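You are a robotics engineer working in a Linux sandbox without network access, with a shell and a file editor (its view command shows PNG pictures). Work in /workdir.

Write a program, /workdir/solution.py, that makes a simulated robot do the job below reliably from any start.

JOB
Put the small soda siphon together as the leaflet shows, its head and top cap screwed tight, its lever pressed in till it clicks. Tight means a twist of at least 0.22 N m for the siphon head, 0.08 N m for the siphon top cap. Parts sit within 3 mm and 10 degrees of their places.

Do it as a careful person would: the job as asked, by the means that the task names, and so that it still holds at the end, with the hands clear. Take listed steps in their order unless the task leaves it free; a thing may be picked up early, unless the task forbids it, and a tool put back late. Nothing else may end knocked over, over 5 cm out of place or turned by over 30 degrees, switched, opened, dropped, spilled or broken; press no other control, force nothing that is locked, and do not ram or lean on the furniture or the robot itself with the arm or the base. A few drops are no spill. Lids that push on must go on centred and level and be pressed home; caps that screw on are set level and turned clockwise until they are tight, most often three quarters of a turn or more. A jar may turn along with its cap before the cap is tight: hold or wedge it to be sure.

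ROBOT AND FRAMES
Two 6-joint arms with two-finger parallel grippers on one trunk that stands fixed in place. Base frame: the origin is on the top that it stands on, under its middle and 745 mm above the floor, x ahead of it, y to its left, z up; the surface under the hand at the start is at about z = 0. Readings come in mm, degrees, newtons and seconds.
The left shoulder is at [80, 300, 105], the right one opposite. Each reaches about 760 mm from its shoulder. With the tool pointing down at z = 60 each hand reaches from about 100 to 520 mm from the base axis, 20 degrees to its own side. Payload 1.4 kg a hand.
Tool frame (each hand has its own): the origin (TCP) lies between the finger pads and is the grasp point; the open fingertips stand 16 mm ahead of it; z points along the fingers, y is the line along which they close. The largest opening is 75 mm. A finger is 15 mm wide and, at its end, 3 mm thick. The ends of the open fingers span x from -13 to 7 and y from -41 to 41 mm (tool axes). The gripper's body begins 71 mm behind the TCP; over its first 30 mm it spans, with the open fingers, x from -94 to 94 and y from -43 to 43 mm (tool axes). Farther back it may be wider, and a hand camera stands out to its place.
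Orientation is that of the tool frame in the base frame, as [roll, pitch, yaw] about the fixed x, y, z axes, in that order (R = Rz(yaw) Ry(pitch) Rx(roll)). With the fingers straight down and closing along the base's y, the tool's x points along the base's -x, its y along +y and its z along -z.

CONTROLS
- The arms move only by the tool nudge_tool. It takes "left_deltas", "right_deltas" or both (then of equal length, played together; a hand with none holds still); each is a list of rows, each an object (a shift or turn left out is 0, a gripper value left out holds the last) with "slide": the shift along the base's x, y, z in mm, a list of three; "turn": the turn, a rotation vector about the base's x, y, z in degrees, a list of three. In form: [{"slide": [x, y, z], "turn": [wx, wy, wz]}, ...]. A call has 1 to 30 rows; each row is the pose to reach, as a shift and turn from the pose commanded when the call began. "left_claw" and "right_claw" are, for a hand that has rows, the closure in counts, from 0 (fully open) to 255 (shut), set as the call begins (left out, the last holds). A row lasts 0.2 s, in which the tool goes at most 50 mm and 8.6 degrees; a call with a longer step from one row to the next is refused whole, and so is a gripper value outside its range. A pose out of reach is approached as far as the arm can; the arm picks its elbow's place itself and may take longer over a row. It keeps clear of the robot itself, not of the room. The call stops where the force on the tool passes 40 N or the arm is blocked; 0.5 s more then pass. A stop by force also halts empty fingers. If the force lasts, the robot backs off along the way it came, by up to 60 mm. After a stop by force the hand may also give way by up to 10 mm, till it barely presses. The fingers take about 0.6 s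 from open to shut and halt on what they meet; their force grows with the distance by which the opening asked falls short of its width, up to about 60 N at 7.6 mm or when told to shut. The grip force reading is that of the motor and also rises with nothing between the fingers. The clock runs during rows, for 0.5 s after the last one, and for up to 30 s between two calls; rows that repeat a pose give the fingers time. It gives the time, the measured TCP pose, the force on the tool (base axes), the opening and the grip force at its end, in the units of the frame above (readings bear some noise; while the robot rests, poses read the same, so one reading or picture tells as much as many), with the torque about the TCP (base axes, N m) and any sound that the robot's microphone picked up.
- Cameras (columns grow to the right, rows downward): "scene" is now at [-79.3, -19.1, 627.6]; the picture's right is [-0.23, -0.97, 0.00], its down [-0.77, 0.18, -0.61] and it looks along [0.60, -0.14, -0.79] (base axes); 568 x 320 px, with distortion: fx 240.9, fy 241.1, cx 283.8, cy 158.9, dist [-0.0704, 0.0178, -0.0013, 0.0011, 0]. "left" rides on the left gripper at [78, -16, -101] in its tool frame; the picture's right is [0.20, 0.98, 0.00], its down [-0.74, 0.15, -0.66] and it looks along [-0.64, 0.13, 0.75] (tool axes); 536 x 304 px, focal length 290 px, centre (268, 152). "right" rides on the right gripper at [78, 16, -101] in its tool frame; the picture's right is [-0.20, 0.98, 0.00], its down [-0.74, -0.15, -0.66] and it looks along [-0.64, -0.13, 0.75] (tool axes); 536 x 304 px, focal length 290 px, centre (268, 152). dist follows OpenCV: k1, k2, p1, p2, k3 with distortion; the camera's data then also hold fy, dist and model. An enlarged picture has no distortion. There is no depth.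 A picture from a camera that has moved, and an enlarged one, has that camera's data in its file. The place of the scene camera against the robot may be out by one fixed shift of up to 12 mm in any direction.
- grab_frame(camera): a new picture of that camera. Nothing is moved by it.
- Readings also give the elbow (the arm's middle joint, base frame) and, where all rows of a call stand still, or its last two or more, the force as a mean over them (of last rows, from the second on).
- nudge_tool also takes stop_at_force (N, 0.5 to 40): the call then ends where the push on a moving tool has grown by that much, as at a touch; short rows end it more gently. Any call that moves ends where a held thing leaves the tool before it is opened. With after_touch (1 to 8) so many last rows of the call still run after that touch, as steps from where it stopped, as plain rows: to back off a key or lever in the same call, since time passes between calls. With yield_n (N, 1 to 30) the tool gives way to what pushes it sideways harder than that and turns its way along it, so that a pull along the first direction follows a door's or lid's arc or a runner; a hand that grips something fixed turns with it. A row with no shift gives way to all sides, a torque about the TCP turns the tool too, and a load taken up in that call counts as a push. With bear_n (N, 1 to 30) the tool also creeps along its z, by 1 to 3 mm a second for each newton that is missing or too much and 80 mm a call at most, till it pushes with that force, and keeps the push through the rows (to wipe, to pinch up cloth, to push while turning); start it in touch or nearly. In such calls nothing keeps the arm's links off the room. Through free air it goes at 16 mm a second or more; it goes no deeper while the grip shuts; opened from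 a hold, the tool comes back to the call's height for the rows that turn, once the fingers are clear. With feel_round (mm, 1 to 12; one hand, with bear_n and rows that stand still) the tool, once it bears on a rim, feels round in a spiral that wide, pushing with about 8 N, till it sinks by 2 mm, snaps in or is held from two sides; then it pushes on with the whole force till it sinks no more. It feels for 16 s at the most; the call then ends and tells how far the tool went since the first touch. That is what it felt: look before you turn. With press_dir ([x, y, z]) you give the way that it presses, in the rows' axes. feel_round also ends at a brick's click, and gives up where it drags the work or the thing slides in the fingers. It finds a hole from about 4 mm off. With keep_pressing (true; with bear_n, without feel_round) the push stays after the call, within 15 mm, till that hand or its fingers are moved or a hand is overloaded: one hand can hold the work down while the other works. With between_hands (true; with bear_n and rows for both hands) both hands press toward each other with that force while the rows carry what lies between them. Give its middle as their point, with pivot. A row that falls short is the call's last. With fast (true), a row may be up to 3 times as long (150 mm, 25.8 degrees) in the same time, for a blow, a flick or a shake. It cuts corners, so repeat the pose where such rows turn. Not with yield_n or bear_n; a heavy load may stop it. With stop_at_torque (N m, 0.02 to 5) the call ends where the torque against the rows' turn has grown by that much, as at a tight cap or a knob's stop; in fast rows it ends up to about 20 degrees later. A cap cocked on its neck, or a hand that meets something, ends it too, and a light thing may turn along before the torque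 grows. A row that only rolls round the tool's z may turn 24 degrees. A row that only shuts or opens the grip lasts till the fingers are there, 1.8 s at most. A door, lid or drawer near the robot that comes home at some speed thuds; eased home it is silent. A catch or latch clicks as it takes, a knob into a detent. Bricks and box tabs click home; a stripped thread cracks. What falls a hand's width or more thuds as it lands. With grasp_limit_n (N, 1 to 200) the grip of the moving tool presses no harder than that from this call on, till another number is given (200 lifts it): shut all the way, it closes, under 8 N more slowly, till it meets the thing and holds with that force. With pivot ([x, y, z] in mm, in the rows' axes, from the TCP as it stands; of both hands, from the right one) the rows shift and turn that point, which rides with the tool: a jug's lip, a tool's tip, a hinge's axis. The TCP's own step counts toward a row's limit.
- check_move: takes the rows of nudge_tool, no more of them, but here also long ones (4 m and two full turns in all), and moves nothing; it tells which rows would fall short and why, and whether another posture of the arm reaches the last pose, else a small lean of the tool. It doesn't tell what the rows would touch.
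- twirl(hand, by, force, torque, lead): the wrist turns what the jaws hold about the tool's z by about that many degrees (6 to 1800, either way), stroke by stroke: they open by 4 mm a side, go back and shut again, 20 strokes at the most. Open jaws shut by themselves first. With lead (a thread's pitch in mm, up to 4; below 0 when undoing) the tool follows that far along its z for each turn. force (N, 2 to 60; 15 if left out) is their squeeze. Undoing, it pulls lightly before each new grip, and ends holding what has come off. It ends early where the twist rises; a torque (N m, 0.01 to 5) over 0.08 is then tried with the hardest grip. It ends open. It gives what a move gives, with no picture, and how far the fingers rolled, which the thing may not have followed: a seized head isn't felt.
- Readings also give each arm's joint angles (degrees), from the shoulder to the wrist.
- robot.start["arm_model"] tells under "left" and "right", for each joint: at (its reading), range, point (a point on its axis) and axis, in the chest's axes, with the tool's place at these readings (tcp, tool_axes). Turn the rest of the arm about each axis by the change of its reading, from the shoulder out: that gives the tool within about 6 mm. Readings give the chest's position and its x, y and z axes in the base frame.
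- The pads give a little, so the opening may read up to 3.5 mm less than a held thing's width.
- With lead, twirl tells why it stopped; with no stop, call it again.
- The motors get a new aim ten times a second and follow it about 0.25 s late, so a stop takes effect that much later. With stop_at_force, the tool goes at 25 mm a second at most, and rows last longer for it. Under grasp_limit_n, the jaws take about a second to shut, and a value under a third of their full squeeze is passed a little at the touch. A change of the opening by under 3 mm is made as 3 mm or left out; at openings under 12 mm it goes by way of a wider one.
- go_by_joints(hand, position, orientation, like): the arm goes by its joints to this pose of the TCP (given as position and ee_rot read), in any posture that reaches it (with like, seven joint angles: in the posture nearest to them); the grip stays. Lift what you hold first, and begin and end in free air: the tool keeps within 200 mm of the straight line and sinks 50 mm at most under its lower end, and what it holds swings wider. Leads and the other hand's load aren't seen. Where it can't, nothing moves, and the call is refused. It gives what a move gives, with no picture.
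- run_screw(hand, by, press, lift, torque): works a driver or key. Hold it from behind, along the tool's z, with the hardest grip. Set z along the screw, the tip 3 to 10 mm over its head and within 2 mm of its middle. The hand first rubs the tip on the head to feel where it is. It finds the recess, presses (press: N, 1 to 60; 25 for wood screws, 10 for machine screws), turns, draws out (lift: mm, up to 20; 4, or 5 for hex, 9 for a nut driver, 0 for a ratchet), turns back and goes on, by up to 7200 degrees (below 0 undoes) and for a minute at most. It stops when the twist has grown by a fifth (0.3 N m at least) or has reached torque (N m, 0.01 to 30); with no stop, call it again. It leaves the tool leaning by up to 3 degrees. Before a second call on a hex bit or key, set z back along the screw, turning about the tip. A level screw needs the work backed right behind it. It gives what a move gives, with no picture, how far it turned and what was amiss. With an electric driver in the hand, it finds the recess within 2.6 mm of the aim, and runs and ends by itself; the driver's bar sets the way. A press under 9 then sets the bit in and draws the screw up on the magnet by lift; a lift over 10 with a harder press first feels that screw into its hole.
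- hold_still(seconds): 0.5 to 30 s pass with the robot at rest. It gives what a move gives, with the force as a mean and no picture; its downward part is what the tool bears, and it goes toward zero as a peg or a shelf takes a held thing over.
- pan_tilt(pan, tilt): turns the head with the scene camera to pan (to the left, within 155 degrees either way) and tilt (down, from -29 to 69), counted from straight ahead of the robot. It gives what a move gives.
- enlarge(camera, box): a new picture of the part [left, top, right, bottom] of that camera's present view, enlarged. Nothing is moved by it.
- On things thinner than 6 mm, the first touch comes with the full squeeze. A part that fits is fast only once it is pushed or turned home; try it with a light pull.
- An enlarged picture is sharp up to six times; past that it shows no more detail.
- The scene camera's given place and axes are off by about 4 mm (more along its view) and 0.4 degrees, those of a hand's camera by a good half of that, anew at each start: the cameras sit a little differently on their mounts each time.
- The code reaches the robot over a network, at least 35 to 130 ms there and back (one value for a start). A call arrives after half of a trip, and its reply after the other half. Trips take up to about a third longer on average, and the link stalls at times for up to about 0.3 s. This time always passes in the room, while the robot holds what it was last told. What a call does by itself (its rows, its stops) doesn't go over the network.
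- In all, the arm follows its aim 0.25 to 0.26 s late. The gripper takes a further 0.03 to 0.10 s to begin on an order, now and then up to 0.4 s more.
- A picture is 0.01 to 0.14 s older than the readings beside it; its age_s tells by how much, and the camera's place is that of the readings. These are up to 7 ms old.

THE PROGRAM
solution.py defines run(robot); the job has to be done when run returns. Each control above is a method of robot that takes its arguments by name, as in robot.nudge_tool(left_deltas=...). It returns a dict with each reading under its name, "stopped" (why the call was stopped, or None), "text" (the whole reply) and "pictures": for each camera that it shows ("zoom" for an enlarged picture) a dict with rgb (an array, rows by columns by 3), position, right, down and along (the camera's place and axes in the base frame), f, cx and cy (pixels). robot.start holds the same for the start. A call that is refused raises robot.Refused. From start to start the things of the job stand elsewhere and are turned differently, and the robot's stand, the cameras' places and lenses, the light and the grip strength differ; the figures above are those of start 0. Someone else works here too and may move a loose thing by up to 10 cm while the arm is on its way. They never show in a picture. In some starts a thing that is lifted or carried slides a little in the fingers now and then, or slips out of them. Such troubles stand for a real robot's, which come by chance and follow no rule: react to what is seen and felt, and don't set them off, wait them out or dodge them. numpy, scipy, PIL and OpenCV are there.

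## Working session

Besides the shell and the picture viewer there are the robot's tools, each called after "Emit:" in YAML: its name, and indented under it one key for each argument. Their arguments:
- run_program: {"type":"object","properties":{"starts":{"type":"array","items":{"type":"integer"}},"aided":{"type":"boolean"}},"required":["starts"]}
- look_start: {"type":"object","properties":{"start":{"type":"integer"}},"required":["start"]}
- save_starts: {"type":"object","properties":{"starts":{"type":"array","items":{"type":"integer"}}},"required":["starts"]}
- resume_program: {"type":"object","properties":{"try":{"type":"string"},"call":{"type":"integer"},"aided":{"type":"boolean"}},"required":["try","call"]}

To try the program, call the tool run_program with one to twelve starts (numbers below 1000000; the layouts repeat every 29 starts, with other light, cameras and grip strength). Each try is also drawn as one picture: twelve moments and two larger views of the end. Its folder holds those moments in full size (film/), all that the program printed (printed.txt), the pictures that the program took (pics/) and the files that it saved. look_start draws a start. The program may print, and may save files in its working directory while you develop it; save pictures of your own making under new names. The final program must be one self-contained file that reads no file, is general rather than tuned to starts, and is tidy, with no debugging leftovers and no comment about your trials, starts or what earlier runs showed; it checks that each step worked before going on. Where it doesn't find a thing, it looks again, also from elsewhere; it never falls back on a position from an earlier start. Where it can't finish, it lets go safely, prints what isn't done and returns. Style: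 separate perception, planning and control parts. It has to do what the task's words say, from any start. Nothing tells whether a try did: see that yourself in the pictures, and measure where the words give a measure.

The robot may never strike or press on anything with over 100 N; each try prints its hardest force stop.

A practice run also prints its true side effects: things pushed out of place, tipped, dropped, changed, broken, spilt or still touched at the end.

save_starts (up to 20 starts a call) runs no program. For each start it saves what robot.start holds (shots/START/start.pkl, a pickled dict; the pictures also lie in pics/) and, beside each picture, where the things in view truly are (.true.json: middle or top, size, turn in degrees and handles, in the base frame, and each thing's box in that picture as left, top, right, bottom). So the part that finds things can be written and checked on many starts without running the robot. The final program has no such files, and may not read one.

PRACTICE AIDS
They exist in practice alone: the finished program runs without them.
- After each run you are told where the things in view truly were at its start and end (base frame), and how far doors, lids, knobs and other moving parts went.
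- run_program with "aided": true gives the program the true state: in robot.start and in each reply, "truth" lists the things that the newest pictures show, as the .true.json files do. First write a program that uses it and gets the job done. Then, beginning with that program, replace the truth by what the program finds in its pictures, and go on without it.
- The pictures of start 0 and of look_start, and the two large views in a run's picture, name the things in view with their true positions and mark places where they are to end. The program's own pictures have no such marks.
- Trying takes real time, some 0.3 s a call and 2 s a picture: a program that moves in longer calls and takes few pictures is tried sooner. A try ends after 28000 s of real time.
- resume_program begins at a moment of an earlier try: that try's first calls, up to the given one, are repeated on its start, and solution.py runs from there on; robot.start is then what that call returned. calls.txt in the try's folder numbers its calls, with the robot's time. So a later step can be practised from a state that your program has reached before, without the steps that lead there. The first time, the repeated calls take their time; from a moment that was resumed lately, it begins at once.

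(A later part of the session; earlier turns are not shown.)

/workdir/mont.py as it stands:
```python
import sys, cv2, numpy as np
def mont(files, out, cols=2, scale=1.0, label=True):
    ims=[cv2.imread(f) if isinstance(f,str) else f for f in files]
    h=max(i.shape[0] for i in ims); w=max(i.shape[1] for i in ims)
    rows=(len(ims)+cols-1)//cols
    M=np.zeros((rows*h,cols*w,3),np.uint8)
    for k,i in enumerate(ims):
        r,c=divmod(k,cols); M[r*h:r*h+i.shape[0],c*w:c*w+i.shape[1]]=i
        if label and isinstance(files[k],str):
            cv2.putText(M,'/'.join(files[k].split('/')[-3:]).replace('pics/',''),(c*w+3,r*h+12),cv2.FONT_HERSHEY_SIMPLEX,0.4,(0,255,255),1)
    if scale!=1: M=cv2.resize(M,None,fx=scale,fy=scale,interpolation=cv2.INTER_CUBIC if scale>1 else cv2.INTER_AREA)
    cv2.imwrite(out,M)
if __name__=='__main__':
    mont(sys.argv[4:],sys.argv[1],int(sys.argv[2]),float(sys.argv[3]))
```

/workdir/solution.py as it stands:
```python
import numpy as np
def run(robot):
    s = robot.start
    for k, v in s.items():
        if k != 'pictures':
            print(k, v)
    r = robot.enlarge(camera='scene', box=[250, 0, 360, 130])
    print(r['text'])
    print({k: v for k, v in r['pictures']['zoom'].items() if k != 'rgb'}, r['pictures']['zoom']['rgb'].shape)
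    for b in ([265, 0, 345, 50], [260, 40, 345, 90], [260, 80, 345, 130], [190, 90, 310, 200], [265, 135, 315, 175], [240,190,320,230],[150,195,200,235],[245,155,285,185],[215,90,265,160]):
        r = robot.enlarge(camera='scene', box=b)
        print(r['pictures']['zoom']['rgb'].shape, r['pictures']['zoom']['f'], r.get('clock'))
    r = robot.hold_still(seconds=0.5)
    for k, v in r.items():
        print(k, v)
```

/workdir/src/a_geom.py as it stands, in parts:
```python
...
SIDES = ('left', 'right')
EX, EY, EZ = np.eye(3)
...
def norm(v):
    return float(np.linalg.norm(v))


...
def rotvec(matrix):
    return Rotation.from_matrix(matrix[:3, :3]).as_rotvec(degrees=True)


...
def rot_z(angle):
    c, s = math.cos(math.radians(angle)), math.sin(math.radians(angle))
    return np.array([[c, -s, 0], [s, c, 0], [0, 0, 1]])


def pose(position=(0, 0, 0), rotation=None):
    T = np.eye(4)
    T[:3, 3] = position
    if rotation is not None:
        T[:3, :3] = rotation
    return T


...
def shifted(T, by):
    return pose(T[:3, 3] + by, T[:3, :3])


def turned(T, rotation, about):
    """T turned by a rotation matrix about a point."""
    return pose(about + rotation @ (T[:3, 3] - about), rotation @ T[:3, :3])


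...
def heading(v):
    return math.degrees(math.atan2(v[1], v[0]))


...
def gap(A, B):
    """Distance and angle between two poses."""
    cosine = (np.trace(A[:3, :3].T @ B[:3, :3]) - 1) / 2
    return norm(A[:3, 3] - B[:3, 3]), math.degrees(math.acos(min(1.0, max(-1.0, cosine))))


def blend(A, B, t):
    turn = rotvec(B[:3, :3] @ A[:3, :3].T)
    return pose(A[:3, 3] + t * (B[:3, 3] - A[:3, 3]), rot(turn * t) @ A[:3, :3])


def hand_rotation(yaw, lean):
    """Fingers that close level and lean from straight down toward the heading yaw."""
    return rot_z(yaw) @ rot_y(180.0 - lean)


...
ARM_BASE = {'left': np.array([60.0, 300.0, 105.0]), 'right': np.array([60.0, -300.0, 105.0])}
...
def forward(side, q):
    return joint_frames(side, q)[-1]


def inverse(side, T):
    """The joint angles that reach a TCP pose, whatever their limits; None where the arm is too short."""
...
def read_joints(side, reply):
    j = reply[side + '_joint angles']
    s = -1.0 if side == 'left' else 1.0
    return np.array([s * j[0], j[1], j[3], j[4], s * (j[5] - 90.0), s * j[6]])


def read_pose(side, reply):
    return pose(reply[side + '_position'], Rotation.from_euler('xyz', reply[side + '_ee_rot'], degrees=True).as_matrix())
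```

```bash
cd /workdir; cat > src/x_dev.py <<'EOF'
import pickle, os
np.set_printoptions(precision=2, suppress=True, linewidth=200)
class Dev:
    def __init__(s, robot):
        s.r = robot; s.last = robot.start; s.log = []
        s.cmd = {k: read_pose(k, robot.start) for k in SIDES}
    def T(s, side): return read_pose(side, s.last)
    def rows(s, side, poses, **kw):
        C = s.cmd[side]
        rows = [{'slide': (P[:3,3]-C[:3,3]).tolist(), 'turn': rotvec(P[:3,:3] @ C[:3,:3].T).tolist()} for P in poses]
        kw[side+'_deltas'] = rows
        s.last = s.r.nudge_tool(**kw); s.cmd[side] = poses[-1]
        if s.last['stopped']: print('STOP', s.last['stopped'])
        return s.last
    def line(s, side, T, mm=30, deg=7, extra=0, **kw):
        C = s.cmd[side]; d, a = gap(C, T); n = max(1, math.ceil(d/mm), math.ceil(a/deg))
        P = [blend(C, T, (i+1)/n) for i in range(n)] + [T]*extra
        for i in range(0, len(P), 24): s.rows(side, P[i:i+24], **kw)
    def joint(s, side, T):
        q0 = inverse(side, s.cmd[side]); q1 = inverse(side, T)
        print('joint', q1)
        n = 2
        while True:
            P = [forward(side, q0+(q1-q0)*i/n) for i in range(n+1)]
            if all(gap(P[i],P[i+1])[0] < 40 and gap(P[i],P[i+1])[1] < 8 for i in range(n)): break
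            n += 1
        P = P[1:]
        for i in range(0, len(P), 20): s.rows(side, P[i:i+20])
    def err(s, side, tag=''):
        T = s.T(side); C = s.cmd[side]
        qc = inverse(side, C)
        print(tag, 't', s.last['clock'], 'pos', T[:3,3], 'dp', T[:3,3]-C[:3,3], 'dr', rotvec(T[:3,:3] @ C[:3,:3].T), 'dq', (read_joints(side, s.last)-qc) if qc is not None else None, 'F', s.last[side+'_contact_force'], s.last[side+'_wrist_torque'], 'w', s.last[side+'_grip_width'], s.last[side+'_grip_force'])
    def keep(s, tag, r):
        for k, p in r['pictures'].items():
            s.log.append(dict(tag=tag, cam=k, pic=p, state={k: v for k, v in s.last.items() if k not in ('pictures', 'text')}))
        return next(iter(r['pictures'].values()))
    def grab(s, cam, tag=''): return s.keep(tag, s.r.grab_frame(camera=cam))
    def zoom(s, cam, box, tag=''): return s.keep(tag+':'+cam, s.r.enlarge(camera=cam, box=[int(b) for b in box]))
    def save(s): pickle.dump(s.log, open('log.pkl', 'wb'))
    def absolute(s, side, T):
        s.last = s.r.go_by_joints(hand=side, position=T[:3,3].tolist(), orientation=Rotation.from_matrix(T[:3,:3]).as_euler('xyz', degrees=True).tolist())
        s.cmd[side] = T
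EOF
cat > exp.py <<'EOF'
def run(robot):
    print(os.getcwd(), os.path.exists('/workdir/src'))
    d = Dev(robot)
    side='right'
    T0 = pose((350,-250,130), hand_rotation(10,15))
    d.absolute(side, T0); d.err(side,'abs'); print(d.last['text'])
    d.last = robot.hold_still(seconds=1); d.err(side,'still')
    d.last = robot.hold_still(seconds=3); d.err(side,'still')
    r = d.rows(side,[T0]); d.err(side,'same'); print(r['pictures'].keys())
    for ax in range(3):
        for k in (1,2,3,4,6,8,10,9,8,7,6,4,2,0):
            t=time.time()
            d.rows(side,[shifted(T0,np.eye(3)[ax]*k)]); d.err(side,f'ax{ax} {k} {time.time()-t:.2f}')
    for k in (1,2,4,6,5,4,2,0):
        d.rows(side,[turned(T0,rot_z(k),T0[:3,3])]); d.err(side,f'rz {k}')
    d.save()
EOF
cat src/a_geom.py src/x_dev.py exp.py > solution.py
```

```text
(no output)
```

Emit:
run_program:
  starts: [0]

```text
start 0: the program ran to its end; ended at 44 s after 54 calls; force stops 0; side effects: none; picture: runs/003_start0/film.png
truly, at the start (base frame, mm): small siphon bottle middle [331.0, 57.0, 93.0], turned 171.0 degrees; neck seal middle [259.0, 216.0, 6.0], turned -167.0 degrees; dip tube middle [496.0, -14.0, 100.0], turned -170.0 degrees; valve plunger middle [358.0, -58.0, 19.0], turned -108.0 degrees; valve spring middle [438.0, -229.0, 8.0], turned 137.0 degrees; siphon head middle [396.0, -142.0, 13.0], turned -134.0 degrees; siphon lever middle [205.0, -148.0, 7.0], turned -41.0 degrees; siphon top cap middle [224.0, -15.0, 14.0], turned 165.0 degrees; tube stand middle [496.0, -14.0, 25.0], turned -170.0 degrees; siphon leaflet middle [755.0, -280.0, 133.0], turned -178.0 degrees
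truly, at the end (base frame, mm): small siphon bottle middle [331.0, 57.0, 93.0], turned 171.0 degrees; neck seal middle [259.0, 216.0, 6.0], turned -167.0 degrees; dip tube middle [496.0, -14.0, 100.0], turned -170.0 degrees; valve plunger middle [358.0, -58.0, 19.0], turned -108.0 degrees; valve spring middle [438.0, -229.0, 8.0], turned 137.0 degrees; siphon head middle [396.0, -142.0, 13.0], turned -134.0 degrees; siphon lever middle [205.0, -148.0, 7.0], turned -41.0 degrees; siphon top cap middle [224.0, -15.0, 14.0], turned 165.0 degrees; tube stand middle [496.0, -14.0, 25.0], turned -170.0 degrees; siphon leaflet middle [755.0, -280.0, 133.0], turned -178.0 degrees
] F [1.0, 1.4, -0.3] [0.01, 0.01, -0.01] w 74.9 0.1
ax2 8 0.31 t 34.6 pos [ 350.3 -249.6  138.4] dp [0.3 0.4 0.4] dr [-0.08 -0.12  0.07] dq [ 0.12  0.02 -0.04  0.02  0.06  0.01] F [1.2, -0.1, 0.3] [-0.01, 0.03, -0.03] w 74.9 0.0
ax2 7 0.29 t 35.3 pos [ 349.4 -249.7  136.2] dp [-0.6  0.3 -0.8] dr [-0.11  0.08  0.07] dq [ 0.12 -0.07  0.22 -0.16  0.06  0.01] F [2.0, 1.0, 1.9] [-0.02, 0.0, -0.03] w 74.9 0.0
ax2 6 0.25 t 36.1 pos [ 349.5 -249.8  136.1] dp [-0.5  0.2  0.1] dr [-0.11  0.08  0.17] dq [ 0.12 -0.06  0.08  0.07  0.06 -0.09] F [5.7, -0.2, 3.5] [-0.04, 0.06, 0.03] w 74.9 0.0
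ax2 4 0.23 t 36.8 pos [ 349.7 -250.4  133.3] dp [-0.3 -0.4 -0.7] dr [-0.11  0.08  0.07] dq [ 0.02 -0.04  0.21 -0.07  0.06 -0.09] F [2.0, 0.5, 0.4] [-0.01, 0.02, 0.0] w 74.9 0.1
ax2 2 0.21 t 37.6 pos [ 349.4 -249.9  131.9] dp [-0.6  0.1 -0.1] dr [-0.11  0.08  0.07] dq [ 0.12 -0.03  0.05  0.08  0.06  0.01] F [1.4, 0.9, 0.9] [-0.01, 0.03, 0.05] w 74.9 0.2
ax2 0 0.59 t 38.3 pos [ 350.2 -249.2  129.7] dp [ 0.2  0.8 -0.3] dr [-0.1  -0.02  0.17] dq [ 0.22 -0.02 -0.02 -0.06  0.06  0.01] F [-0.7, -0.8, -1.7] [0.01, -0.04, 0.01] w 74.9 0.0
rz 1 t 39.0 pos [ 350.4 -250.1  129.9] dp [ 0.4 -0.1 -0.1] dr [-0.19 -0.04 -0.05] dq [ 0.12 -0.02 -0.02 -0.07  0.22  0.08] F [0.6, 0.4, -0.6] [-0.02, 0.02, 0.0] w 74.9 0.1
rz 2 t 39.8 pos [ 350.6 -250.8  129.8] dp [ 0.6 -0.8 -0.2] dr [-0.38 -0.08 -0.3 ] dq [ 0.02 -0.02 -0.01 -0.08  0.47  0.25] F [0.2, 0.2, 0.5] [-0.04, -0.03, -0.04] w 74.9 0.1
rz 4 t 40.5 pos [ 350.4 -250.7  129.7] dp [ 0.4 -0.7 -0.3] dr [-0.16 -0.14 -0.35] dq [-0.07 -0.03  0.1  -0.11  0.29  0.28] F [3.8, 0.4, 2.2] [-0.05, 0.02, -0.06] w 74.9 0.0
rz 6 t 41.3 pos [ 350.4 -250.4  129.6] dp [ 0.4 -0.4 -0.4] dr [-0.34 -0.2  -0.6 ] dq [ 0.13 -0.04  0.11 -0.16  0.61  0.62] F [1.9, 0.0, 1.5] [-0.05, -0.02, -0.03] w 74.9 0.2
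rz 5 t 42.0 pos [ 350.5 -250.9  129.5] dp [ 0.5 -0.9 -0.5] dr [-0.16 -0.15 -0.25] dq [-0.07 -0.13  0.2  -0.23  0.25  0.15] F [2.2, 1.8, 1.6] [-0.05, -0.01, -0.09] w 74.9 0.0
rz 4 t 42.8 pos [ 350.4 -250.3  129.5] dp [ 0.4 -0.3 -0.5] dr [ 0.02 -0.1  -0.1 ] dq [-0.07 -0.13  0.2  -0.31 -0.01 -0.02] F [5.8, 2.0, 3.7] [-0.09, 0.05, 0.04] w 74.9 0.1
rz 2 t 43.5 pos [ 349.9 -249.2  129.6] dp [-0.1  0.8 -0.4] dr [0.09 0.02 0.23] dq [ 0.12 -0.02  0.19 -0.18 -0.13 -0.15] F [-0.2, 0.1, 0.0] [0.01, -0.03, 0.08] w 74.9 0.0
rz 0 t 44.2 pos [ 349.7 -248.7  129.5] dp [-0.3  1.3 -0.5] dr [0.38 0.07 0.2 ] dq [ 0.02 -0.02  0.18 -0.16 -0.44 -0.09] F [-0.2, -0.3, 0.6] [0.0, 0.02, 0.06] w 74.9 0.0
```

```bash
cd /workdir; ls runs; ls runs/003*; ls runs/003*/pics | wc -l; cat runs/003*/printed.txt | cut -c1-200
```

```text
002_start0
003_start0
calls.txt
film
film.png
log.pkl
pics
printed.txt
solution.py
6
/workdir/runs/003_start0 True
abs t 1.1 pos [ 350.4 -249.9  130. ] dp [0.4 0.1 0. ] dr [ 0.33  0.36 -0.3 ] dq [-0.18  0.38 -0.42  0.34 -0.34  0.21] F [4.6, 1.7, 3.7] [-0.04, 0.05, -0.01] w 74.9 0.0
clock: 1.1
left_position: [396.1, 296.2, 109.4]
left_ee_rot: [-179.8, -1.7, 179.9]
left_contact_force: [0.4, 0.2, -0.1]
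left_wrist_torque: [-0.04, 0.03, -0.01]
left_grip_width: 74.9
left_grip_force: 0.0
left_joint angles: [0.5, 25.8, 0.0, 76.7, 79.2, 89.8, 0.4]
left_elbow: [195.0, 299.1, 343.0]
right_position: [350.4, -249.9, 130.0]
right_ee_rot: [179.6, 14.7, -170.4]
right_contact_force: [4.6, 1.7, 3.7]
right_wrist_torque: [-0.04, 0.05, -0.01]
right_grip_width: 74.9
right_grip_force: 0.0
right_joint angles: [9.6, 0.9, 0.0, 101.8, 62.6, 89.6, 0.0]
right_elbow: [83.9, -296.0, 369.0]
chest position: [0.0, 0.1, 104.8]
chest axes: [[1.0, 0.0, 0.0], [0.0, 1.0, 0.0], [0.0, 0.0, 1.0]]
head pan, tilt: [-13.3, 52.3]
still t 2.6 pos [ 350.3 -249.8  130. ] dp [0.3 0.2 0. ] dr [ 0.22  0.44 -0.32] dq [-0.18  0.38 -0.42  0.34 -0.24  0.21] F [2.1, 0.3, 2.2] [-0.01, 0.03, -0.02] w 74.9 0.1
still t 6.1 pos [ 350.2 -249.8  129.9] dp [ 0.2  0.2 -0.1] dr [ 0.22  0.44 -0.32] dq [-0.18  0.38 -0.42  0.34 -0.24  0.21] F [2.2, -0.2, 1.7] [0.02, 0.0, -0.07] w 74.9 0.1
same t 6.9 pos [ 350.2 -249.8  129.9] dp [ 0.2  0.2 -0.1] dr [ 0.22  0.44 -0.32] dq [-0.18  0.38 -0.42  0.34 -0.24  0.21] F [0.7, -0.1, 1.2] [-0.02, 0.02, -0.05] w 74.9 0.0
dict_keys([])
ax0 1 0.30 t 7.6 pos [ 350.2 -249.8  129.9] dp [-0.8  0.2 -0.1] dr [ 0.22  0.44 -0.32] dq [-0.15  0.17 -0.2   0.33 -0.24  0.24] F [1.9, -0.5, 0.4] [0.02, 0.01, -0.02] w 74.9 0.0
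ax0 2 0.34 t 8.4 pos [ 350.4 -250.2  129.9] dp [-1.6 -0.2 -0.1] dr [ 0.22  0.44 -0.22] dq [-0.12  0.05  0.02  0.33 -0.23  0.17] F [-1.9, -0.4, -1.0] [0.05, 0.02, -0.03] w 74.9 0.2
ax0 3 0.31 t 9.1 pos [ 350.8 -250.3  129.9] dp [-2.2 -0.3 -0.1] dr [ 0.23  0.35 -0.22] dq [-0.18 -0.16  0.23  0.23 -0.22  0.11] F [-1.1, 1.2, -1.0] [0.05, -0.01, -0.06] w 74.9 0.0
ax0 4 0.30 t 9.9 pos [ 352.3 -250.2  129.7] dp [-1.7 -0.2 -0.3] dr [ 0.23  0.35 -0.22] dq [-0.15 -0.17  0.25  0.22 -0.21  0.14] F [-5.1, 0.4, -3.9] [-0.01, 0.07, -0.04] w 74.9 0.1
ax0 6 0.31 t 10.6 pos [ 354.8 -249.4  130.4] dp [-1.2  0.6  0.4] dr [ 0.17  0.13 -0.05] dq [ 0.01 -0.1  -0.01  0.21 -0.19  0.1 ] F [-6.3, -0.9, -5.9] [0.02, -0.09, -0.03] w 74.9 0.1
ax0 8 0.30 t 11.3 pos [ 356.1 -249.7  130. ] dp [-1.9  0.3  0. ] dr [ 0.17  0.13 -0.15] dq [-0.02 -0.33  0.34  0.09 -0.18  0.16] F [-2.4, 0.4, 1.0] [0.0, 0.07, -0.01] w 74.9 0.0
ax0 10 0.63 t 12.1 pos [ 358.3 -249.4  129.8] dp [-1.7  0.6 -0.2] dr [ 0.17  0.13 -0.15] dq [ 0.04 -0.16  0.29  0.07 -0.16  0.22] F [-3.7, -0.1, -2.2] [-0.01, -0.02, 0.01] w 74.9 0.0
ax0 9 0.23 t 12.8 pos [ 358.2 -249.4  129.9] dp [-0.8  0.6 -0.1] dr [ 0.17  0.13 -0.05] dq [ 0.01 -0.05  0.06  0.08 -0.17  0.09] F [-3.2, -0.1, -1.6] [0.01, -0.04, 0.04] w 74.9 0.1
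ax0 8 0.20 t 13.6 pos [ 358.  -250.2  129.7] dp [ 0.  -0.2 -0.3] dr [ 0.16  0.23 -0.15] dq [-0.12  0.17 -0.06  0.09 -0.18  0.06] F [4.7, 1.4, 1.4] [0.0, 0.06, -0.04] w 74.9 0.1
ax0 7 0.21 t 14.3 pos [ 357.9 -250.1  129.9] dp [ 0.9 -0.1 -0.1] dr [ 0.16  0.23 -0.15] dq [-0.16  0.28 -0.38  0.2  -0.18  0.03] F [0.8, 0.3, 0.3] [-0.03, -0.05, -0.04] w 74.9 0.1
ax0 6 0.22 t 15.1 pos [ 356.5 -250.3  129.5] dp [ 0.5 -0.3 -0.5] dr [ 0.14  0.33 -0.15] dq [-0.19  0.3  -0.21  0.21 -0.19 -0.  ] F [2.3, 0.8, 0.9] [-0.03, -0.02, 0.01] w 74.9 0.0
ax0 4 0.22 t 15.8 pos [ 354.6 -250.2  130.1] dp [ 0.6 -0.2  0.1] dr [ 0.16  0.23 -0.05] dq [-0.15  0.23 -0.35  0.22 -0.21 -0.06] F [2.4, 0.7, 0.3] [-0.03, -0.02, -0.02] w 74.9 0.0
ax0 2 0.31 t 16.7 pos [ 351.5 -249.7  130.2] dp [-0.5  0.3  0.2] dr [0.08 0.12 0.13] dq [-0.02 -0.05  0.02  0.13 -0.13 -0.13] F [7.7, 1.4, 4.2] [0.08, 0.11, -0.03] w 74.9 0.1
ax0 0 0.56 t 17.5 pos [ 349.5 -249.6  129.9] dp [-0.5  0.4 -0.1] dr [0.17 0.13 0.05] dq [-0.08 -0.02  0.08  0.04 -0.14 -0.09] F [1.6, 0.7, 0.8] [0.02, 0.05, 0.01] w 74.9 0.0
ax1 1 0.24 t 18.3 pos [ 349.6 -248.8  129.7] dp [-0.4  0.2 -0.3] dr [0.19 0.03 0.15] dq [-0.07 -0.06  0.12 -0.06 -0.19 -0.17] F [1.2, -0.4, 0.8] [0.01, 0.03, 0.0] w 74.9 0.0
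ax1 2 0.26 t 19.0 pos [ 349.1 -247.1  129.9] dp [-0.9  0.9 -0.1] dr [0.19 0.03 0.15] dq [ 0.13 -0.09  0.16 -0.06 -0.24 -0.06] F [-0.7, -1.0, -0.1] [0.02, 0.06, 0.02] w 74.9 0.1
ax1 3 0.27 t 19.8 pos [ 349.1 -247.1  129.9] dp [-0.9 -0.1 -0.1] dr [0.19 0.03 0.15] dq [-0.16 -0.13  0.2  -0.07 -0.29 -0.25] F [0.5, 0.3, 0.1] [0.07, 0.03, 0.03] w 74.9 0.1
ax1 4 0.30 t 20.5 pos [ 348.8 -245.2  129.6] dp [-1.2  0.8 -0.4] dr [0.19 0.03 0.15] dq [ 0.05 -0.17  0.24 -0.07 -0.24 -0.03] F [0.3, -1.2, -0.6] [-0.01, 0.04, 0.03] w 74.9 0.1
ax1 6 0.30 t 21.2 pos [ 348.7 -243.6  129.7] dp [-1.3  0.4 -0.3] dr [0.29 0.05 0.18] dq [-0.03 -0.25  0.32 -0.07 -0.34 -0.1 ] F [-0.5, -0.7, -0.5] [0.01, 0.03, 0.04] w 74.9 0.0
ax1 8 0.28 t 22.0 pos [ 348.4 -242.1  129.7] dp [-1.6 -0.1 -0.3] dr [0.29 0.05 0.18] dq [-0.11 -0.34  0.4  -0.07 -0.34 -0.17] F [-0.7, -0.9, -0.2] [0.04, 0.05, 0.0] w 74.9 0.0
ax1 10 0.98 t 22.7 pos [ 349.3 -240.5  130.3] dp [-0.7 -0.5  0.3] dr [ 0.3  -0.05  0.18] dq [-0.19 -0.22  0.19 -0.08 -0.34 -0.33] F [0.5, 0.0, -1.1] [0.05, 0.01, 0.03] w 74.9 0.1
ax1 9 0.30 t 23.5 pos [ 349.4 -240.9  130.5] dp [-0.6  0.1  0.5] dr [ 0.3  -0.05  0.08] dq [-0.1  -0.28  0.15 -0.07 -0.29 -0.15] F [-0.6, -0.7, -0.3] [0.03, -0.01, -0.02] w 74.9 0.2
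ax1 8 0.20 t 24.2 pos [ 349.6 -241.9  130.5] dp [-0.4  0.1  0.5] dr [ 0.3  -0.05  0.08] dq [-0.11 -0.24  0.1   0.03 -0.34 -0.07] F [-1.3, 0.2, -0.8] [0.0, -0.03, -0.03] w 74.9 0.1
ax1 7 0.26 t 24.9 pos [ 349.8 -242.5  130.3] dp [-0.2  0.5  0.3] dr [ 0.21 -0.06  0.05] dq [-0.02 -0.19  0.06  0.03 -0.29  0.02] F [1.0, 0.1, 0.7] [0.01, 0.01, 0.01] w 74.9 0.1
ax1 6 0.21 t 25.7 pos [ 349.8 -243.5  130.7] dp [-0.2  0.5  0.7] dr [ 0.21 -0.06  0.05] dq [-0.03 -0.15  0.02  0.03 -0.24  0.  ] F [-0.4, 0.3, 0.1] [0.0, 0.04, -0.02] w 74.9 0.1
ax1 4 0.21 t 26.4 pos [ 349.9 -245.1  130.4] dp [-0.1  0.9  0.4] dr [ 0.21 -0.06  0.05] dq [ 0.05 -0.07 -0.06  0.03 -0.14  0.17] F [2.0, 0.9, 3.0] [0.0, 0.08, -0.09] w 74.9 0.1
ax1 2 0.21 t 27.2 pos [ 350.3 -247.5  130.4] dp [0.3 0.5 0.4] dr [ 0.02 -0.1  -0.1 ] dq [ 0.03  0.01 -0.14  0.04 -0.04  0.14] F [1.0, 0.9, 0.7] [0.03, 0.01, 0.0] w 74.9 0.0
ax1 0 0.56 t 27.9 pos [ 350.5 -249.7  130.3] dp [0.5 0.3 0.3] dr [ 0.02 -0.1   0.  ] dq [ 0.12  0.08 -0.12  0.04  0.06  0.11] F [0.3, 0.2, 1.5] [-0.03, 0.05, -0.06] w 74.9 0.1
ax2 1 0.23 t 28.6 pos [ 350.5 -249.7  130.3] dp [ 0.5  0.3 -0.7] dr [ 0.  0. -0.] dq [ 0.12  0.08  0.11 -0.19  0.06  0.11] F [1.9, 0.5, 1.0] [0.0, -0.01, -0.01] w 74.9 0.0
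ax2 2 0.23 t 29.4 pos [ 350.5 -249.5  130.3] dp [ 0.5  0.5 -1.7] dr [ 0.  0. -0.] dq [ 0.12  0.07  0.35 -0.42  0.06  0.11] F [-0.4, -0.1, -0.8] [0.0, -0.02, -0.01] w 74.9 0.1
ax2 3 0.22 t 30.1 pos [ 349.8 -249.8  130.9] dp [-0.2  0.2 -2.1] dr [-0.11  0.08 -0.03] dq [ 0.02  0.07  0.38 -0.35  0.06  0.01] F [-0.3, 0.4, -0.8] [0.0, -0.03, -0.04] w 74.9 0.0
ax2 4 0.26 t 30.9 pos [ 350.  -248.8  132.2] dp [ 0.   1.2 -1.8] dr [-0.1  -0.02  0.07] dq [ 0.22  0.06  0.31 -0.37  0.16  0.11] F [-6.2, -1.8, -4.9] [0.0, -0.07, 0.02] w 74.9 0.1
ax2 6 0.28 t 31.6 pos [ 350.7 -249.9  135.5] dp [ 0.7  0.1 -0.5] dr [-0.08 -0.12 -0.03] dq [ 0.02  0.04  0.08 -0.23  0.06  0.01] F [-4.7, -0.6, -4.5] [-0.01, -0.09, -0.03] w 74.9 0.0
ax2 8 0.30 t 32.4 pos [ 350.7 -249.7  137.1] dp [ 0.7  0.3 -0.9] dr [-0.08 -0.12 -0.03] dq [ 0.02  0.02  0.16 -0.28  0.06  0.01] F [-1.0, -0.6, -1.5] [0.01, -0.03, -0.04] w 74.9 0.0
ax2 10 0.74 t 33.1 pos [ 350.2 -249.7  138.4] dp [ 0.2  0.3 -1.6] dr [-0.1  -0.02  0.07] dq [ 0.12  0.    0.34 -0.44  0.06  0.01] F [0.1, 0.9, -1.5] [0.0, -0.03, -0.02] w 74.9 0.1
ax2 9 0.31 t 33.8 pos [ 350.2 -249.6  138.4] dp [ 0.2  0.4 -0.6] dr [-0.1  -0.02  0.07] dq [ 0.12  0.01  0.2  -0.21  0.06  0.01] F [1.0, 1.4, -0.3] [0.01, 0.01, -0.01] w 74.9 0.1
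ax2 8 0.31 t 34.6 pos [ 350.3 -249.6  138.4] dp [0.3 0.4 0.4] dr [-0.08 -0.12  0.07] dq [ 0.12  0.02 -0.04  0.02  0.06  0.01] F [1.2, -0.1, 0.3] [-0.01, 0.03, -0.03] w 74.9 0.0
ax2 7 0.29 t 35.3 pos [ 349.4 -249.7  136.2] dp [-0.6  0.3 -0.8] dr [-0.11  0.08  0.07] dq [ 0.12 -0.07  0.22 -0.16  0.06  0.01] F [2.0, 1.0, 1.9] [-0.02, 0.0, -0.03] w 74.9 0.0
ax2 6 0.25 t 36.1 pos [ 349.5 -249.8  136.1] dp [-0.5  0.2  0.1] dr [-0.11  0.08  0.17] dq [ 0.12 -0.06  0.08  0.07  0.06 -0.09] F [5.7, -0.2, 3.5] [-0.04, 0.06, 0.03] w 74.9 0.0
ax2 4 0.23 t 36.8 pos [ 349.7 -250.4  133.3] dp [-0.3 -0.4 -0.7] dr [-0.11  0.08  0.07] dq [ 0.02 -0.04  0.21 -0.07  0.06 -0.09] F [2.0, 0.5, 0.4] [-0.01, 0.02, 0.0] w 74.9 0.1
ax2 2 0.21 t 37.6 pos [ 349.4 -249.9  131.9] dp [-0.6  0.1 -0.1] dr [-0.11  0.08  0.07] dq [ 0.12 -0.03  0.05  0.08  0.06  0.01] F [1.4, 0.9, 0.9] [-0.01, 0.03, 0.05] w 74.9 0.2
ax2 0 0.59 t 38.3 pos [ 350.2 -249.2  129.7] dp [ 0.2  0.8 -0.3] dr [-0.1  -0.02  0.17] dq [ 0.22 -0.02 -0.02 -0.06  0.06  0.01] F [-0.7, -0.8, -1.7] [0.01, -0.04, 0.01] w 74.9 0.0
rz 1 t 39.0 pos [ 350.4 -250.1  129.9] dp [ 0.4 -0.1 -0.1] dr [-0.19 -0.04 -0.05] dq [ 0.12 -0.02 -0.02 -0.07  0.22  0.08] F [0.6, 0.4, -0.6] [-0.02, 0.02, 0.0] w 74.9 0.1
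rz 2 t 39.8 pos [ 350.6 -250.8  129.8] dp [ 0.6 -0.8 -0.2] dr [-0.38 -0.08 -0.3 ] dq [ 0.02 -0.02 -0.01 -0.08  0.47  0.25] F [0.2, 0.2, 0.5] [-0.04, -0.03, -0.04] w 74.9 0.1
rz 4 t 40.5 pos [ 350.4 -250.7  129.7] dp [ 0.4 -0.7 -0.3] dr [-0.16 -0.14 -0.35] dq [-0.07 -0.03  0.1  -0.11  0.29  0.28] F [3.8, 0.4, 2.2] [-0.05, 0.02, -0.06] w 74.9 0.0
rz 6 t 41.3 pos [ 350.4 -250.4  129.6] dp [ 0.4 -0.4 -0.4] dr [-0.34 -0.2  -0.6 ] dq [ 0.13 -0.04  0.11 -0.16  0.61  0.62] F [1.9, 0.0, 1.5] [-0.05, -0.02, -0.03] w 74.9 0.2
rz 5 t 42.0 pos [ 350.5 -250.9  129.5] dp [ 0.5 -0.9 -0.5] dr [-0.16 -0.15 -0.25] dq [-0.07 -0.13  0.2  -0.23  0.25  0.15] F [2.2, 1.8, 1.6] [-0.05, -0.01, -0.09] w 74.9 0.0
rz 4 t 42.8 pos [ 350.4 -250.3  129.5] dp [ 0.4 -0.3 -0.5] dr [ 0.02 -0.1  -0.1 ] dq [-0.07 -0.13  0.2  -0.31 -0.01 -0.02] F [5.8, 2.0, 3.7] [-0.09, 0.05, 0.04] w 74.9 0.1
rz 2 t 43.5 pos [ 349.9 -249.2  129.6] dp [-0.1  0.8 -0.4] dr [0.09 0.02 0.23] dq [ 0.12 -0.02  0.19 -0.18 -0.13 -0.15] F [-0.2, 0.1, 0.0] [0.01, -0.03, 0.08] w 74.9 0.0
rz 0 t 44.2 pos [ 349.7 -248.7  129.5] dp [-0.3  1.3 -0.5] dr [0.38 0.07 0.2 ] dq [ 0.02 -0.02  0.18 -0.16 -0.44 -0.09] F [-0.2, -0.3, 0.6] [0.0, 0.02, 0.06] w 74.9 0.0
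```

```bash
cd /workdir; cat > exp.py <<'EOF'
def run(robot):
    d = Dev(robot)
    side='left'
    d.line(side, pose((330,330,170), hand_rotation(0,8)))
    d.joint(side, pose((150,520,250), hand_rotation(65,40)))
    d.last=robot.pan_tilt(pan=31, tilt=35)
    d.grab('scene')
    for y in (100,135,170):
        for x in (215,280):
            d.zoom('scene',[x,y,x+75,y+42])
    d.joint(side, pose((330,370,290), hand_rotation(10,42)))
    d.grab('left')
    for y in (0,60,120):
        for x in (120,220,320):
            d.zoom('left',[x,y,x+110,y+62])
    d.save()
EOF
cat src/a_geom.py src/x_dev.py exp.py > solution.py
```

```text
(no output)
```

Emit:
run_program:
  starts: [4]

```text
start 4: the program ran to its end; ended at 8 s after 21 calls; force stops 0; side effects: none; picture: runs/004_start4/film.png
truly, at the start (base frame, mm): small siphon bottle middle [398.0, 102.0, 93.0], turned -142.0 degrees; neck seal middle [269.0, 227.0, 6.0], turned 7.0 degrees; dip tube middle [354.0, 214.0, 100.0], turned -89.0 degrees; valve plunger middle [239.0, -321.0, 19.0], turned 56.0 degrees; valve spring middle [490.0, -188.0, 8.0], turned 49.0 degrees; siphon head middle [170.0, 158.0, 13.0], turned 104.0 degrees; siphon lever middle [279.0, -166.0, 7.0], turned 132.0 degrees; siphon top cap middle [347.0, -316.0, 14.0], turned -4.0 degrees; tube stand middle [354.0, 214.0, 25.0], turned -89.0 degrees; siphon leaflet middle [568.0, 384.0, 133.0], turned -95.0 degrees; bicarbonate box middle [605.0, -520.0, 85.0], turned -100.0 degrees
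truly, at the end (base frame, mm): small siphon bottle middle [398.0, 102.0, 93.0], turned -142.0 degrees; neck seal middle [269.0, 227.0, 6.0], turned 7.0 degrees; dip tube middle [354.0, 214.0, 100.0], turned -89.0 degrees; valve spring middle [490.0, -188.0, 8.0], turned 49.0 degrees; siphon head middle [170.0, 158.0, 13.0], turned 104.0 degrees; siphon lever middle [279.0, -166.0, 7.0], turned 132.0 degrees; siphon top cap middle [347.0, -316.0, 14.0], turned -4.0 degrees; bicarbonate box middle [605.0, -520.0, 85.0], turned -100.0 degrees; siphon leaflet middle [568.0, 384.0, 133.0], turned -95.0 degrees; tube stand middle [354.0, 214.0, 25.0], turned -89.0 degrees
joint [ 68.97 -27.7  102.1   65.67   2.55   3.05]
joint [ 16.31 -17.15  86.95  68.37   4.22   4.7 ]
```

```bash
cd /workdir; ls runs/004*/pics/*.png | tr '\n' ' '; python3 mont.py tmp/a.png 2 1 runs/004*/pics/001_*.png runs/004*/pics/00[2-9]_{scene,left}.png 2>&1 | tail -1;  python3 mont.py tmp/a.png 2 1 $(ls runs/004*/pics/*.png | grep -v zoom | grep -v 000_)
```

```text
runs/004_start4/pics/000_left.png runs/004_start4/pics/000_right.png runs/004_start4/pics/000_scene.png runs/004_start4/pics/005_scene.png runs/004_start4/pics/006_zoom.png runs/004_start4/pics/007_zoom.png runs/004_start4/pics/008_zoom.png runs/004_start4/pics/009_zoom.png runs/004_start4/pics/010_zoom.png runs/004_start4/pics/011_zoom.png runs/004_start4/pics/013_left.png runs/004_start4/pics/014_zoom.png runs/004_start4/pics/015_zoom.png runs/004_start4/pics/016_zoom.png runs/004_start4/pics/017_zoom.png runs/004_start4/pics/018_zoom.png runs/004_start4/pics/019_zoom.png runs/004_start4/pics/020_zoom.png runs/004_start4/pics/021_zoom.png runs/004_start4/pics/022_zoom.png AttributeError: 'NoneType' object has no attribute 'shape'
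```

View /workdir/tmp/a.png

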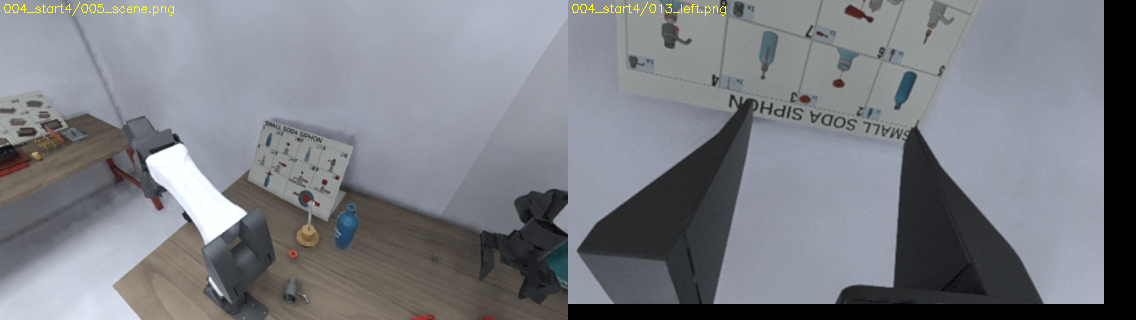

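```bash
cd /workdir; python3 - <<'EOF'
import pickle, numpy as np, cv2
L=pickle.load(open('runs/004_start4/log.pkl','rb'))
for tag,out,rot in ((':scene','tmp/a.png',0),(':left','tmp/b.png',1)):
    Z=[l['pic'] for l in L if l['tag']==tag]
    print([(p['f'],p['cx'],p['cy'],p['rgb'].shape) for p in Z][:3])
    f=Z[0]['f']*1.3
    x0=min(-p['cx']/p['f'] for p in Z);y0=min(-p['cy']/p['f'] for p in Z)
    x1=max((p['rgb'].shape[1]-p['cx'])/p['f'] for p in Z);y1=max((p['rgb'].shape[0]-p['cy'])/p['f'] for p in Z)
    W,H=int((x1-x0)*f),int((y1-y0)*f)
    M=np.zeros((H,W,3),np.uint8)
    for p in Z:
        s=f/p['f'];A=np.array([[s,0,(-p['cx']/p['f']-x0)*f],[0,s,(-p['cy']/p['f']-y0)*f]])
        cv2.warpAffine(p['rgb'][...,::-1].copy(),A,(W,H),M,cv2.INTER_CUBIC,cv2.BORDER_TRANSPARENT)
    if rot: M=cv2.resize(M[::-1,::-1],None,fx=.7,fy=.7,interpolation=cv2.INTER_AREA)
    else: M=M[150:,350:]
    cv2.imwrite(out,M); print(M.shape)
EOF
```

```text
[(1572.7, 521.2, 445.0, (319, 568, 3)), (1576.0, 28.5, 445.2, (319, 568, 3)), (1581.0, 521.5, 181.3, (319, 568, 3))]
(951, 1027, 3)
[(1414.4, 721.2, 740.7, (304, 536, 3)), (1414.4, 233.9, 740.7, (304, 536, 3)), (1414.4, -253.4, 740.7, (304, 536, 3))]
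(808, 1374, 3)
```

View /workdir/tmp/a.png

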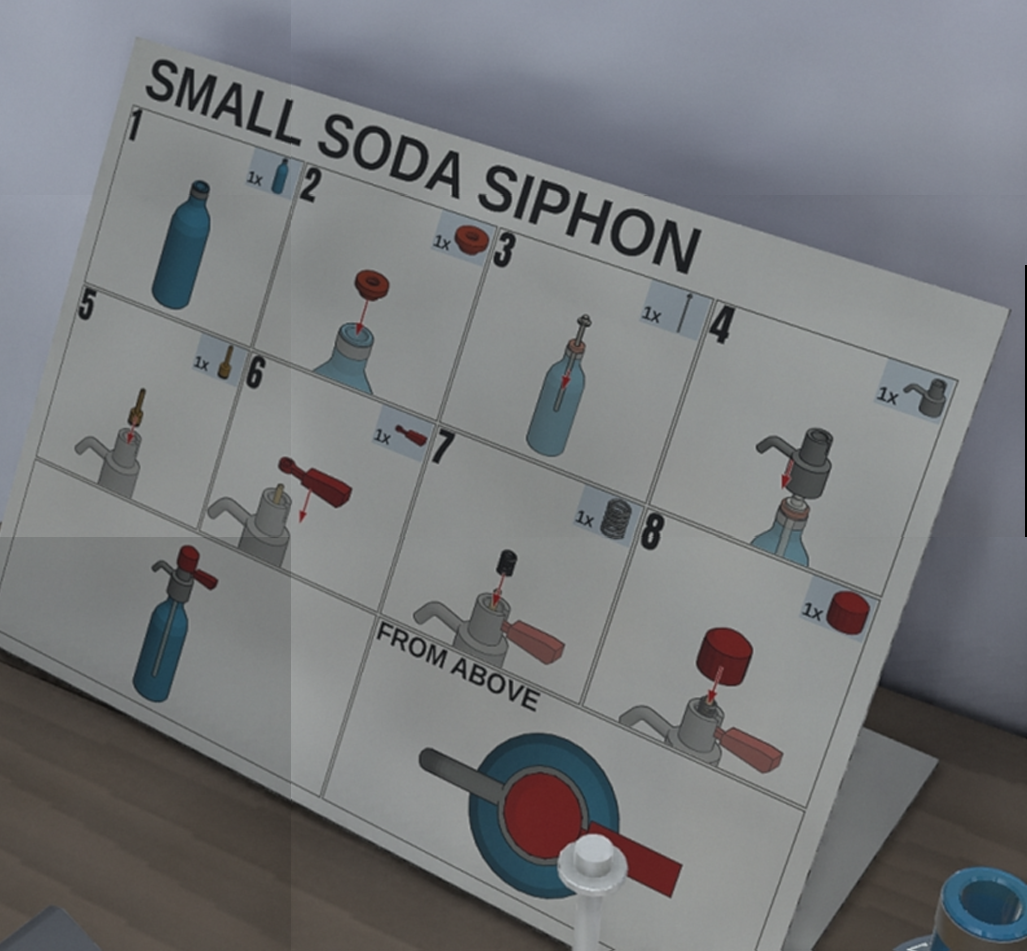

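View /workdir/tmp/b.png

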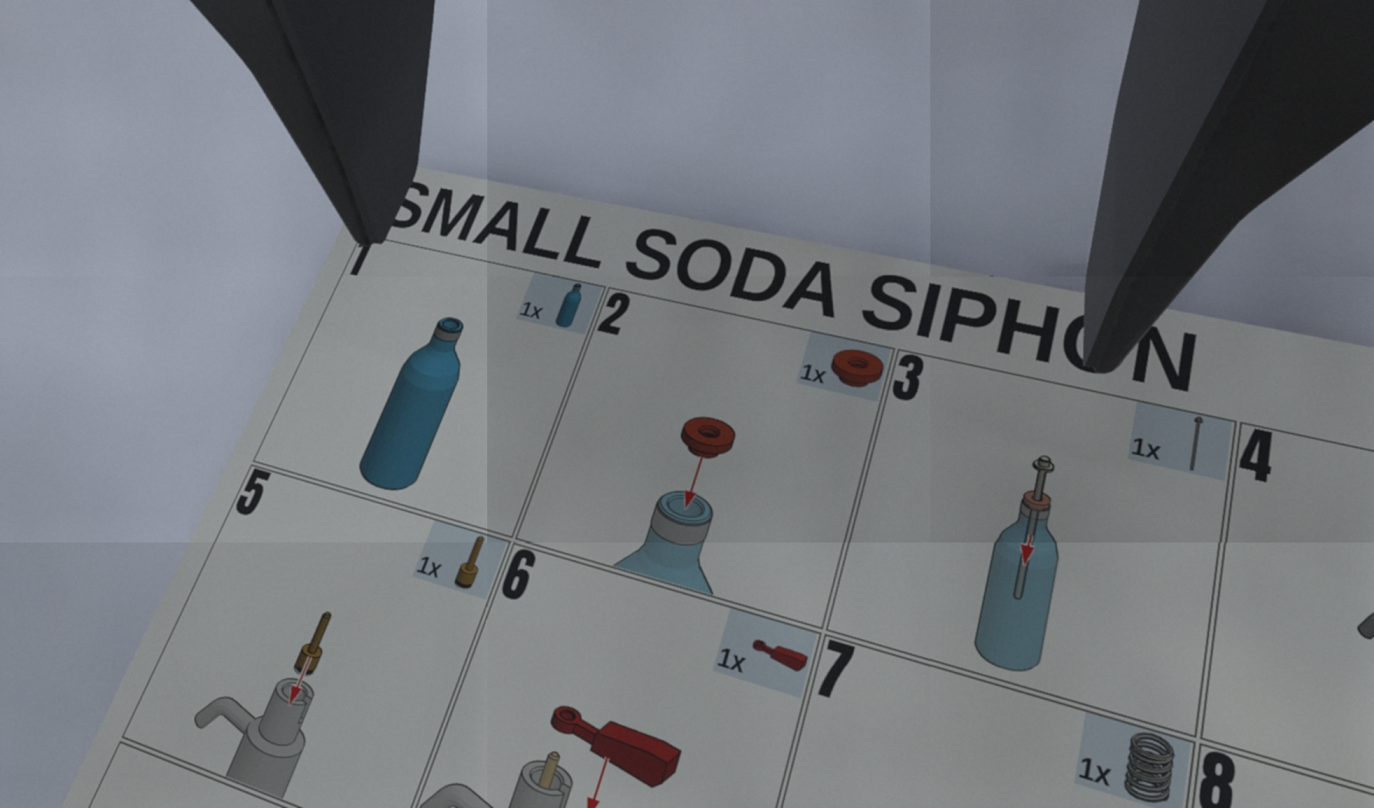

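```bash
cd /workdir; cat >> src/x_dev.py <<'EOF'
def proj(p, X):
    v = np.asarray(X, float) - p['position']
    z = v @ p['along']
    return np.stack([p['cx'] + p['f']*(v @ p['right'])/z, p['cy'] + p['f']*(v @ p['down'])/z], -1)
def box_at(p, uv, k):
    h, w = p['rgb'].shape[:2]; bw, bh = w/k, h/k
    x = min(max(uv[0]-bw/2, 0), w-bw); y = min(max(uv[1]-bh/2, 0), h-bh)
    return [round(x), round(y), round(x+bw), round(y+bh)]
import builtins
_f = open('out.txt', 'w')
def print(*a, **k):
    builtins.print(*a, file=_f, flush=True, **k)
EOF
cat > exp.py <<'EOF'
def run(robot):
    d = Dev(robot)
    def view(side, name, X, dyaw, lean, back, k):
        X=np.array(X,float)
        yaw=heading(X-ARM_BASE[side])+dyaw
        R=hand_rotation(yaw,lean)
        T=pose(X-R[:,2]*back*0.6+EZ*back*0.4,R)
        C=d.cmd[side]
        if norm(C[:2,3]-T[:2,3])>70 and C[2,3]<100: d.line(side,shifted(C,EZ*50))
        d.joint(side,shifted(T,EZ*10)); d.line(side,T,extra=1)
        p=d.grab(side,name); d.zoom(side,box_at(p,proj(p,X),k),name)
        d.err(side,name)
    d.absolute('right',pose((400,-300,130),hand_rotation(0,5)))
    view('right','spring',(438,-229,8),0,5,50,3)
    view('right','spring',(438,-229,8),0,40,50,3)
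    view('right','head',(396,-142,15),-30,5,70,1.7)
    view('right','head',(396,-142,15),20,20,70,1.7)
    view('right','head',(396,-142,15),85,0,70,1.7)
    view('right','head',(396,-142,15),-80,0,70,1.7)
    view('right','plunger',(358,-58,19),0,25,60,2.5)
    view('right','lever',(205,-148,7),0,5,60,1.7)
    view('right','lever',(205,-148,7),-85,5,60,1.7)
    view('right','lever',(205,-148,7),0,30,70,1.7)
    view('right','cap',(224,-15,14),0,20,60,2.5)
    d.line('right',pose((220,-150,150),hand_rotation(45,25)))
    view('right','bottle',(331,57,180),0,30,60,2.5)
    view('right','bottle',(331,57,180),0,55,60,2.5)
    d.joint('right',pose((250,-220,220),hand_rotation(20,40)))
    view('right','tube',(496,-14,180),0,40,60,2.5)
    d.absolute('left',pose((400,300,130),hand_rotation(0,5)))
    view('left','seal',(259,216,6),0,5,50,3)
    view('left','seal',(259,216,6),0,35,60,3)
    d.save()
EOF
cat src/a_geom.py src/x_dev.py exp.py > solution.py
```

```text
(no output)
```

Emit:
run_program:
  starts: [0]

```text
start 0: the program ran to its end; ended at 61 s after 73 calls; force stops 0; side effects: none; picture: runs/005_start0/film.png
truly, at the start (base frame, mm): small siphon bottle middle [331.0, 57.0, 93.0], turned 171.0 degrees; neck seal middle [259.0, 216.0, 6.0], turned -167.0 degrees; dip tube middle [496.0, -14.0, 100.0], turned -170.0 degrees; valve plunger middle [358.0, -58.0, 19.0], turned -108.0 degrees; valve spring middle [438.0, -229.0, 8.0], turned 137.0 degrees; siphon head middle [396.0, -142.0, 13.0], turned -134.0 degrees; siphon lever middle [205.0, -148.0, 7.0], turned -41.0 degrees; siphon top cap middle [224.0, -15.0, 14.0], turned 165.0 degrees; tube stand middle [496.0, -14.0, 25.0], turned -170.0 degrees; siphon leaflet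 middle [755.0, -280.0, 133.0], turned -178.0 degrees
truly, at the end (base frame, mm): small siphon bottle middle [331.0, 57.0, 93.0], turned 171.0 degrees; neck seal middle [259.0, 216.0, 6.0], turned -167.0 degrees; dip tube middle [496.0, -14.0, 100.0], turned -170.0 degrees; valve plunger middle [358.0, -58.0, 19.0], turned -108.0 degrees; siphon head middle [396.0, -142.0, 13.0], turned -134.0 degrees; siphon lever middle [205.0, -148.0, 7.0], turned -41.0 degrees; siphon top cap middle [224.0, -15.0, 14.0], turned 165.0 degrees; tube stand middle [496.0, -14.0, 25.0], turned -170.0 degrees; siphon leaflet middle [755.0, -280.0, 133.0], turned -178.0 degrees
```

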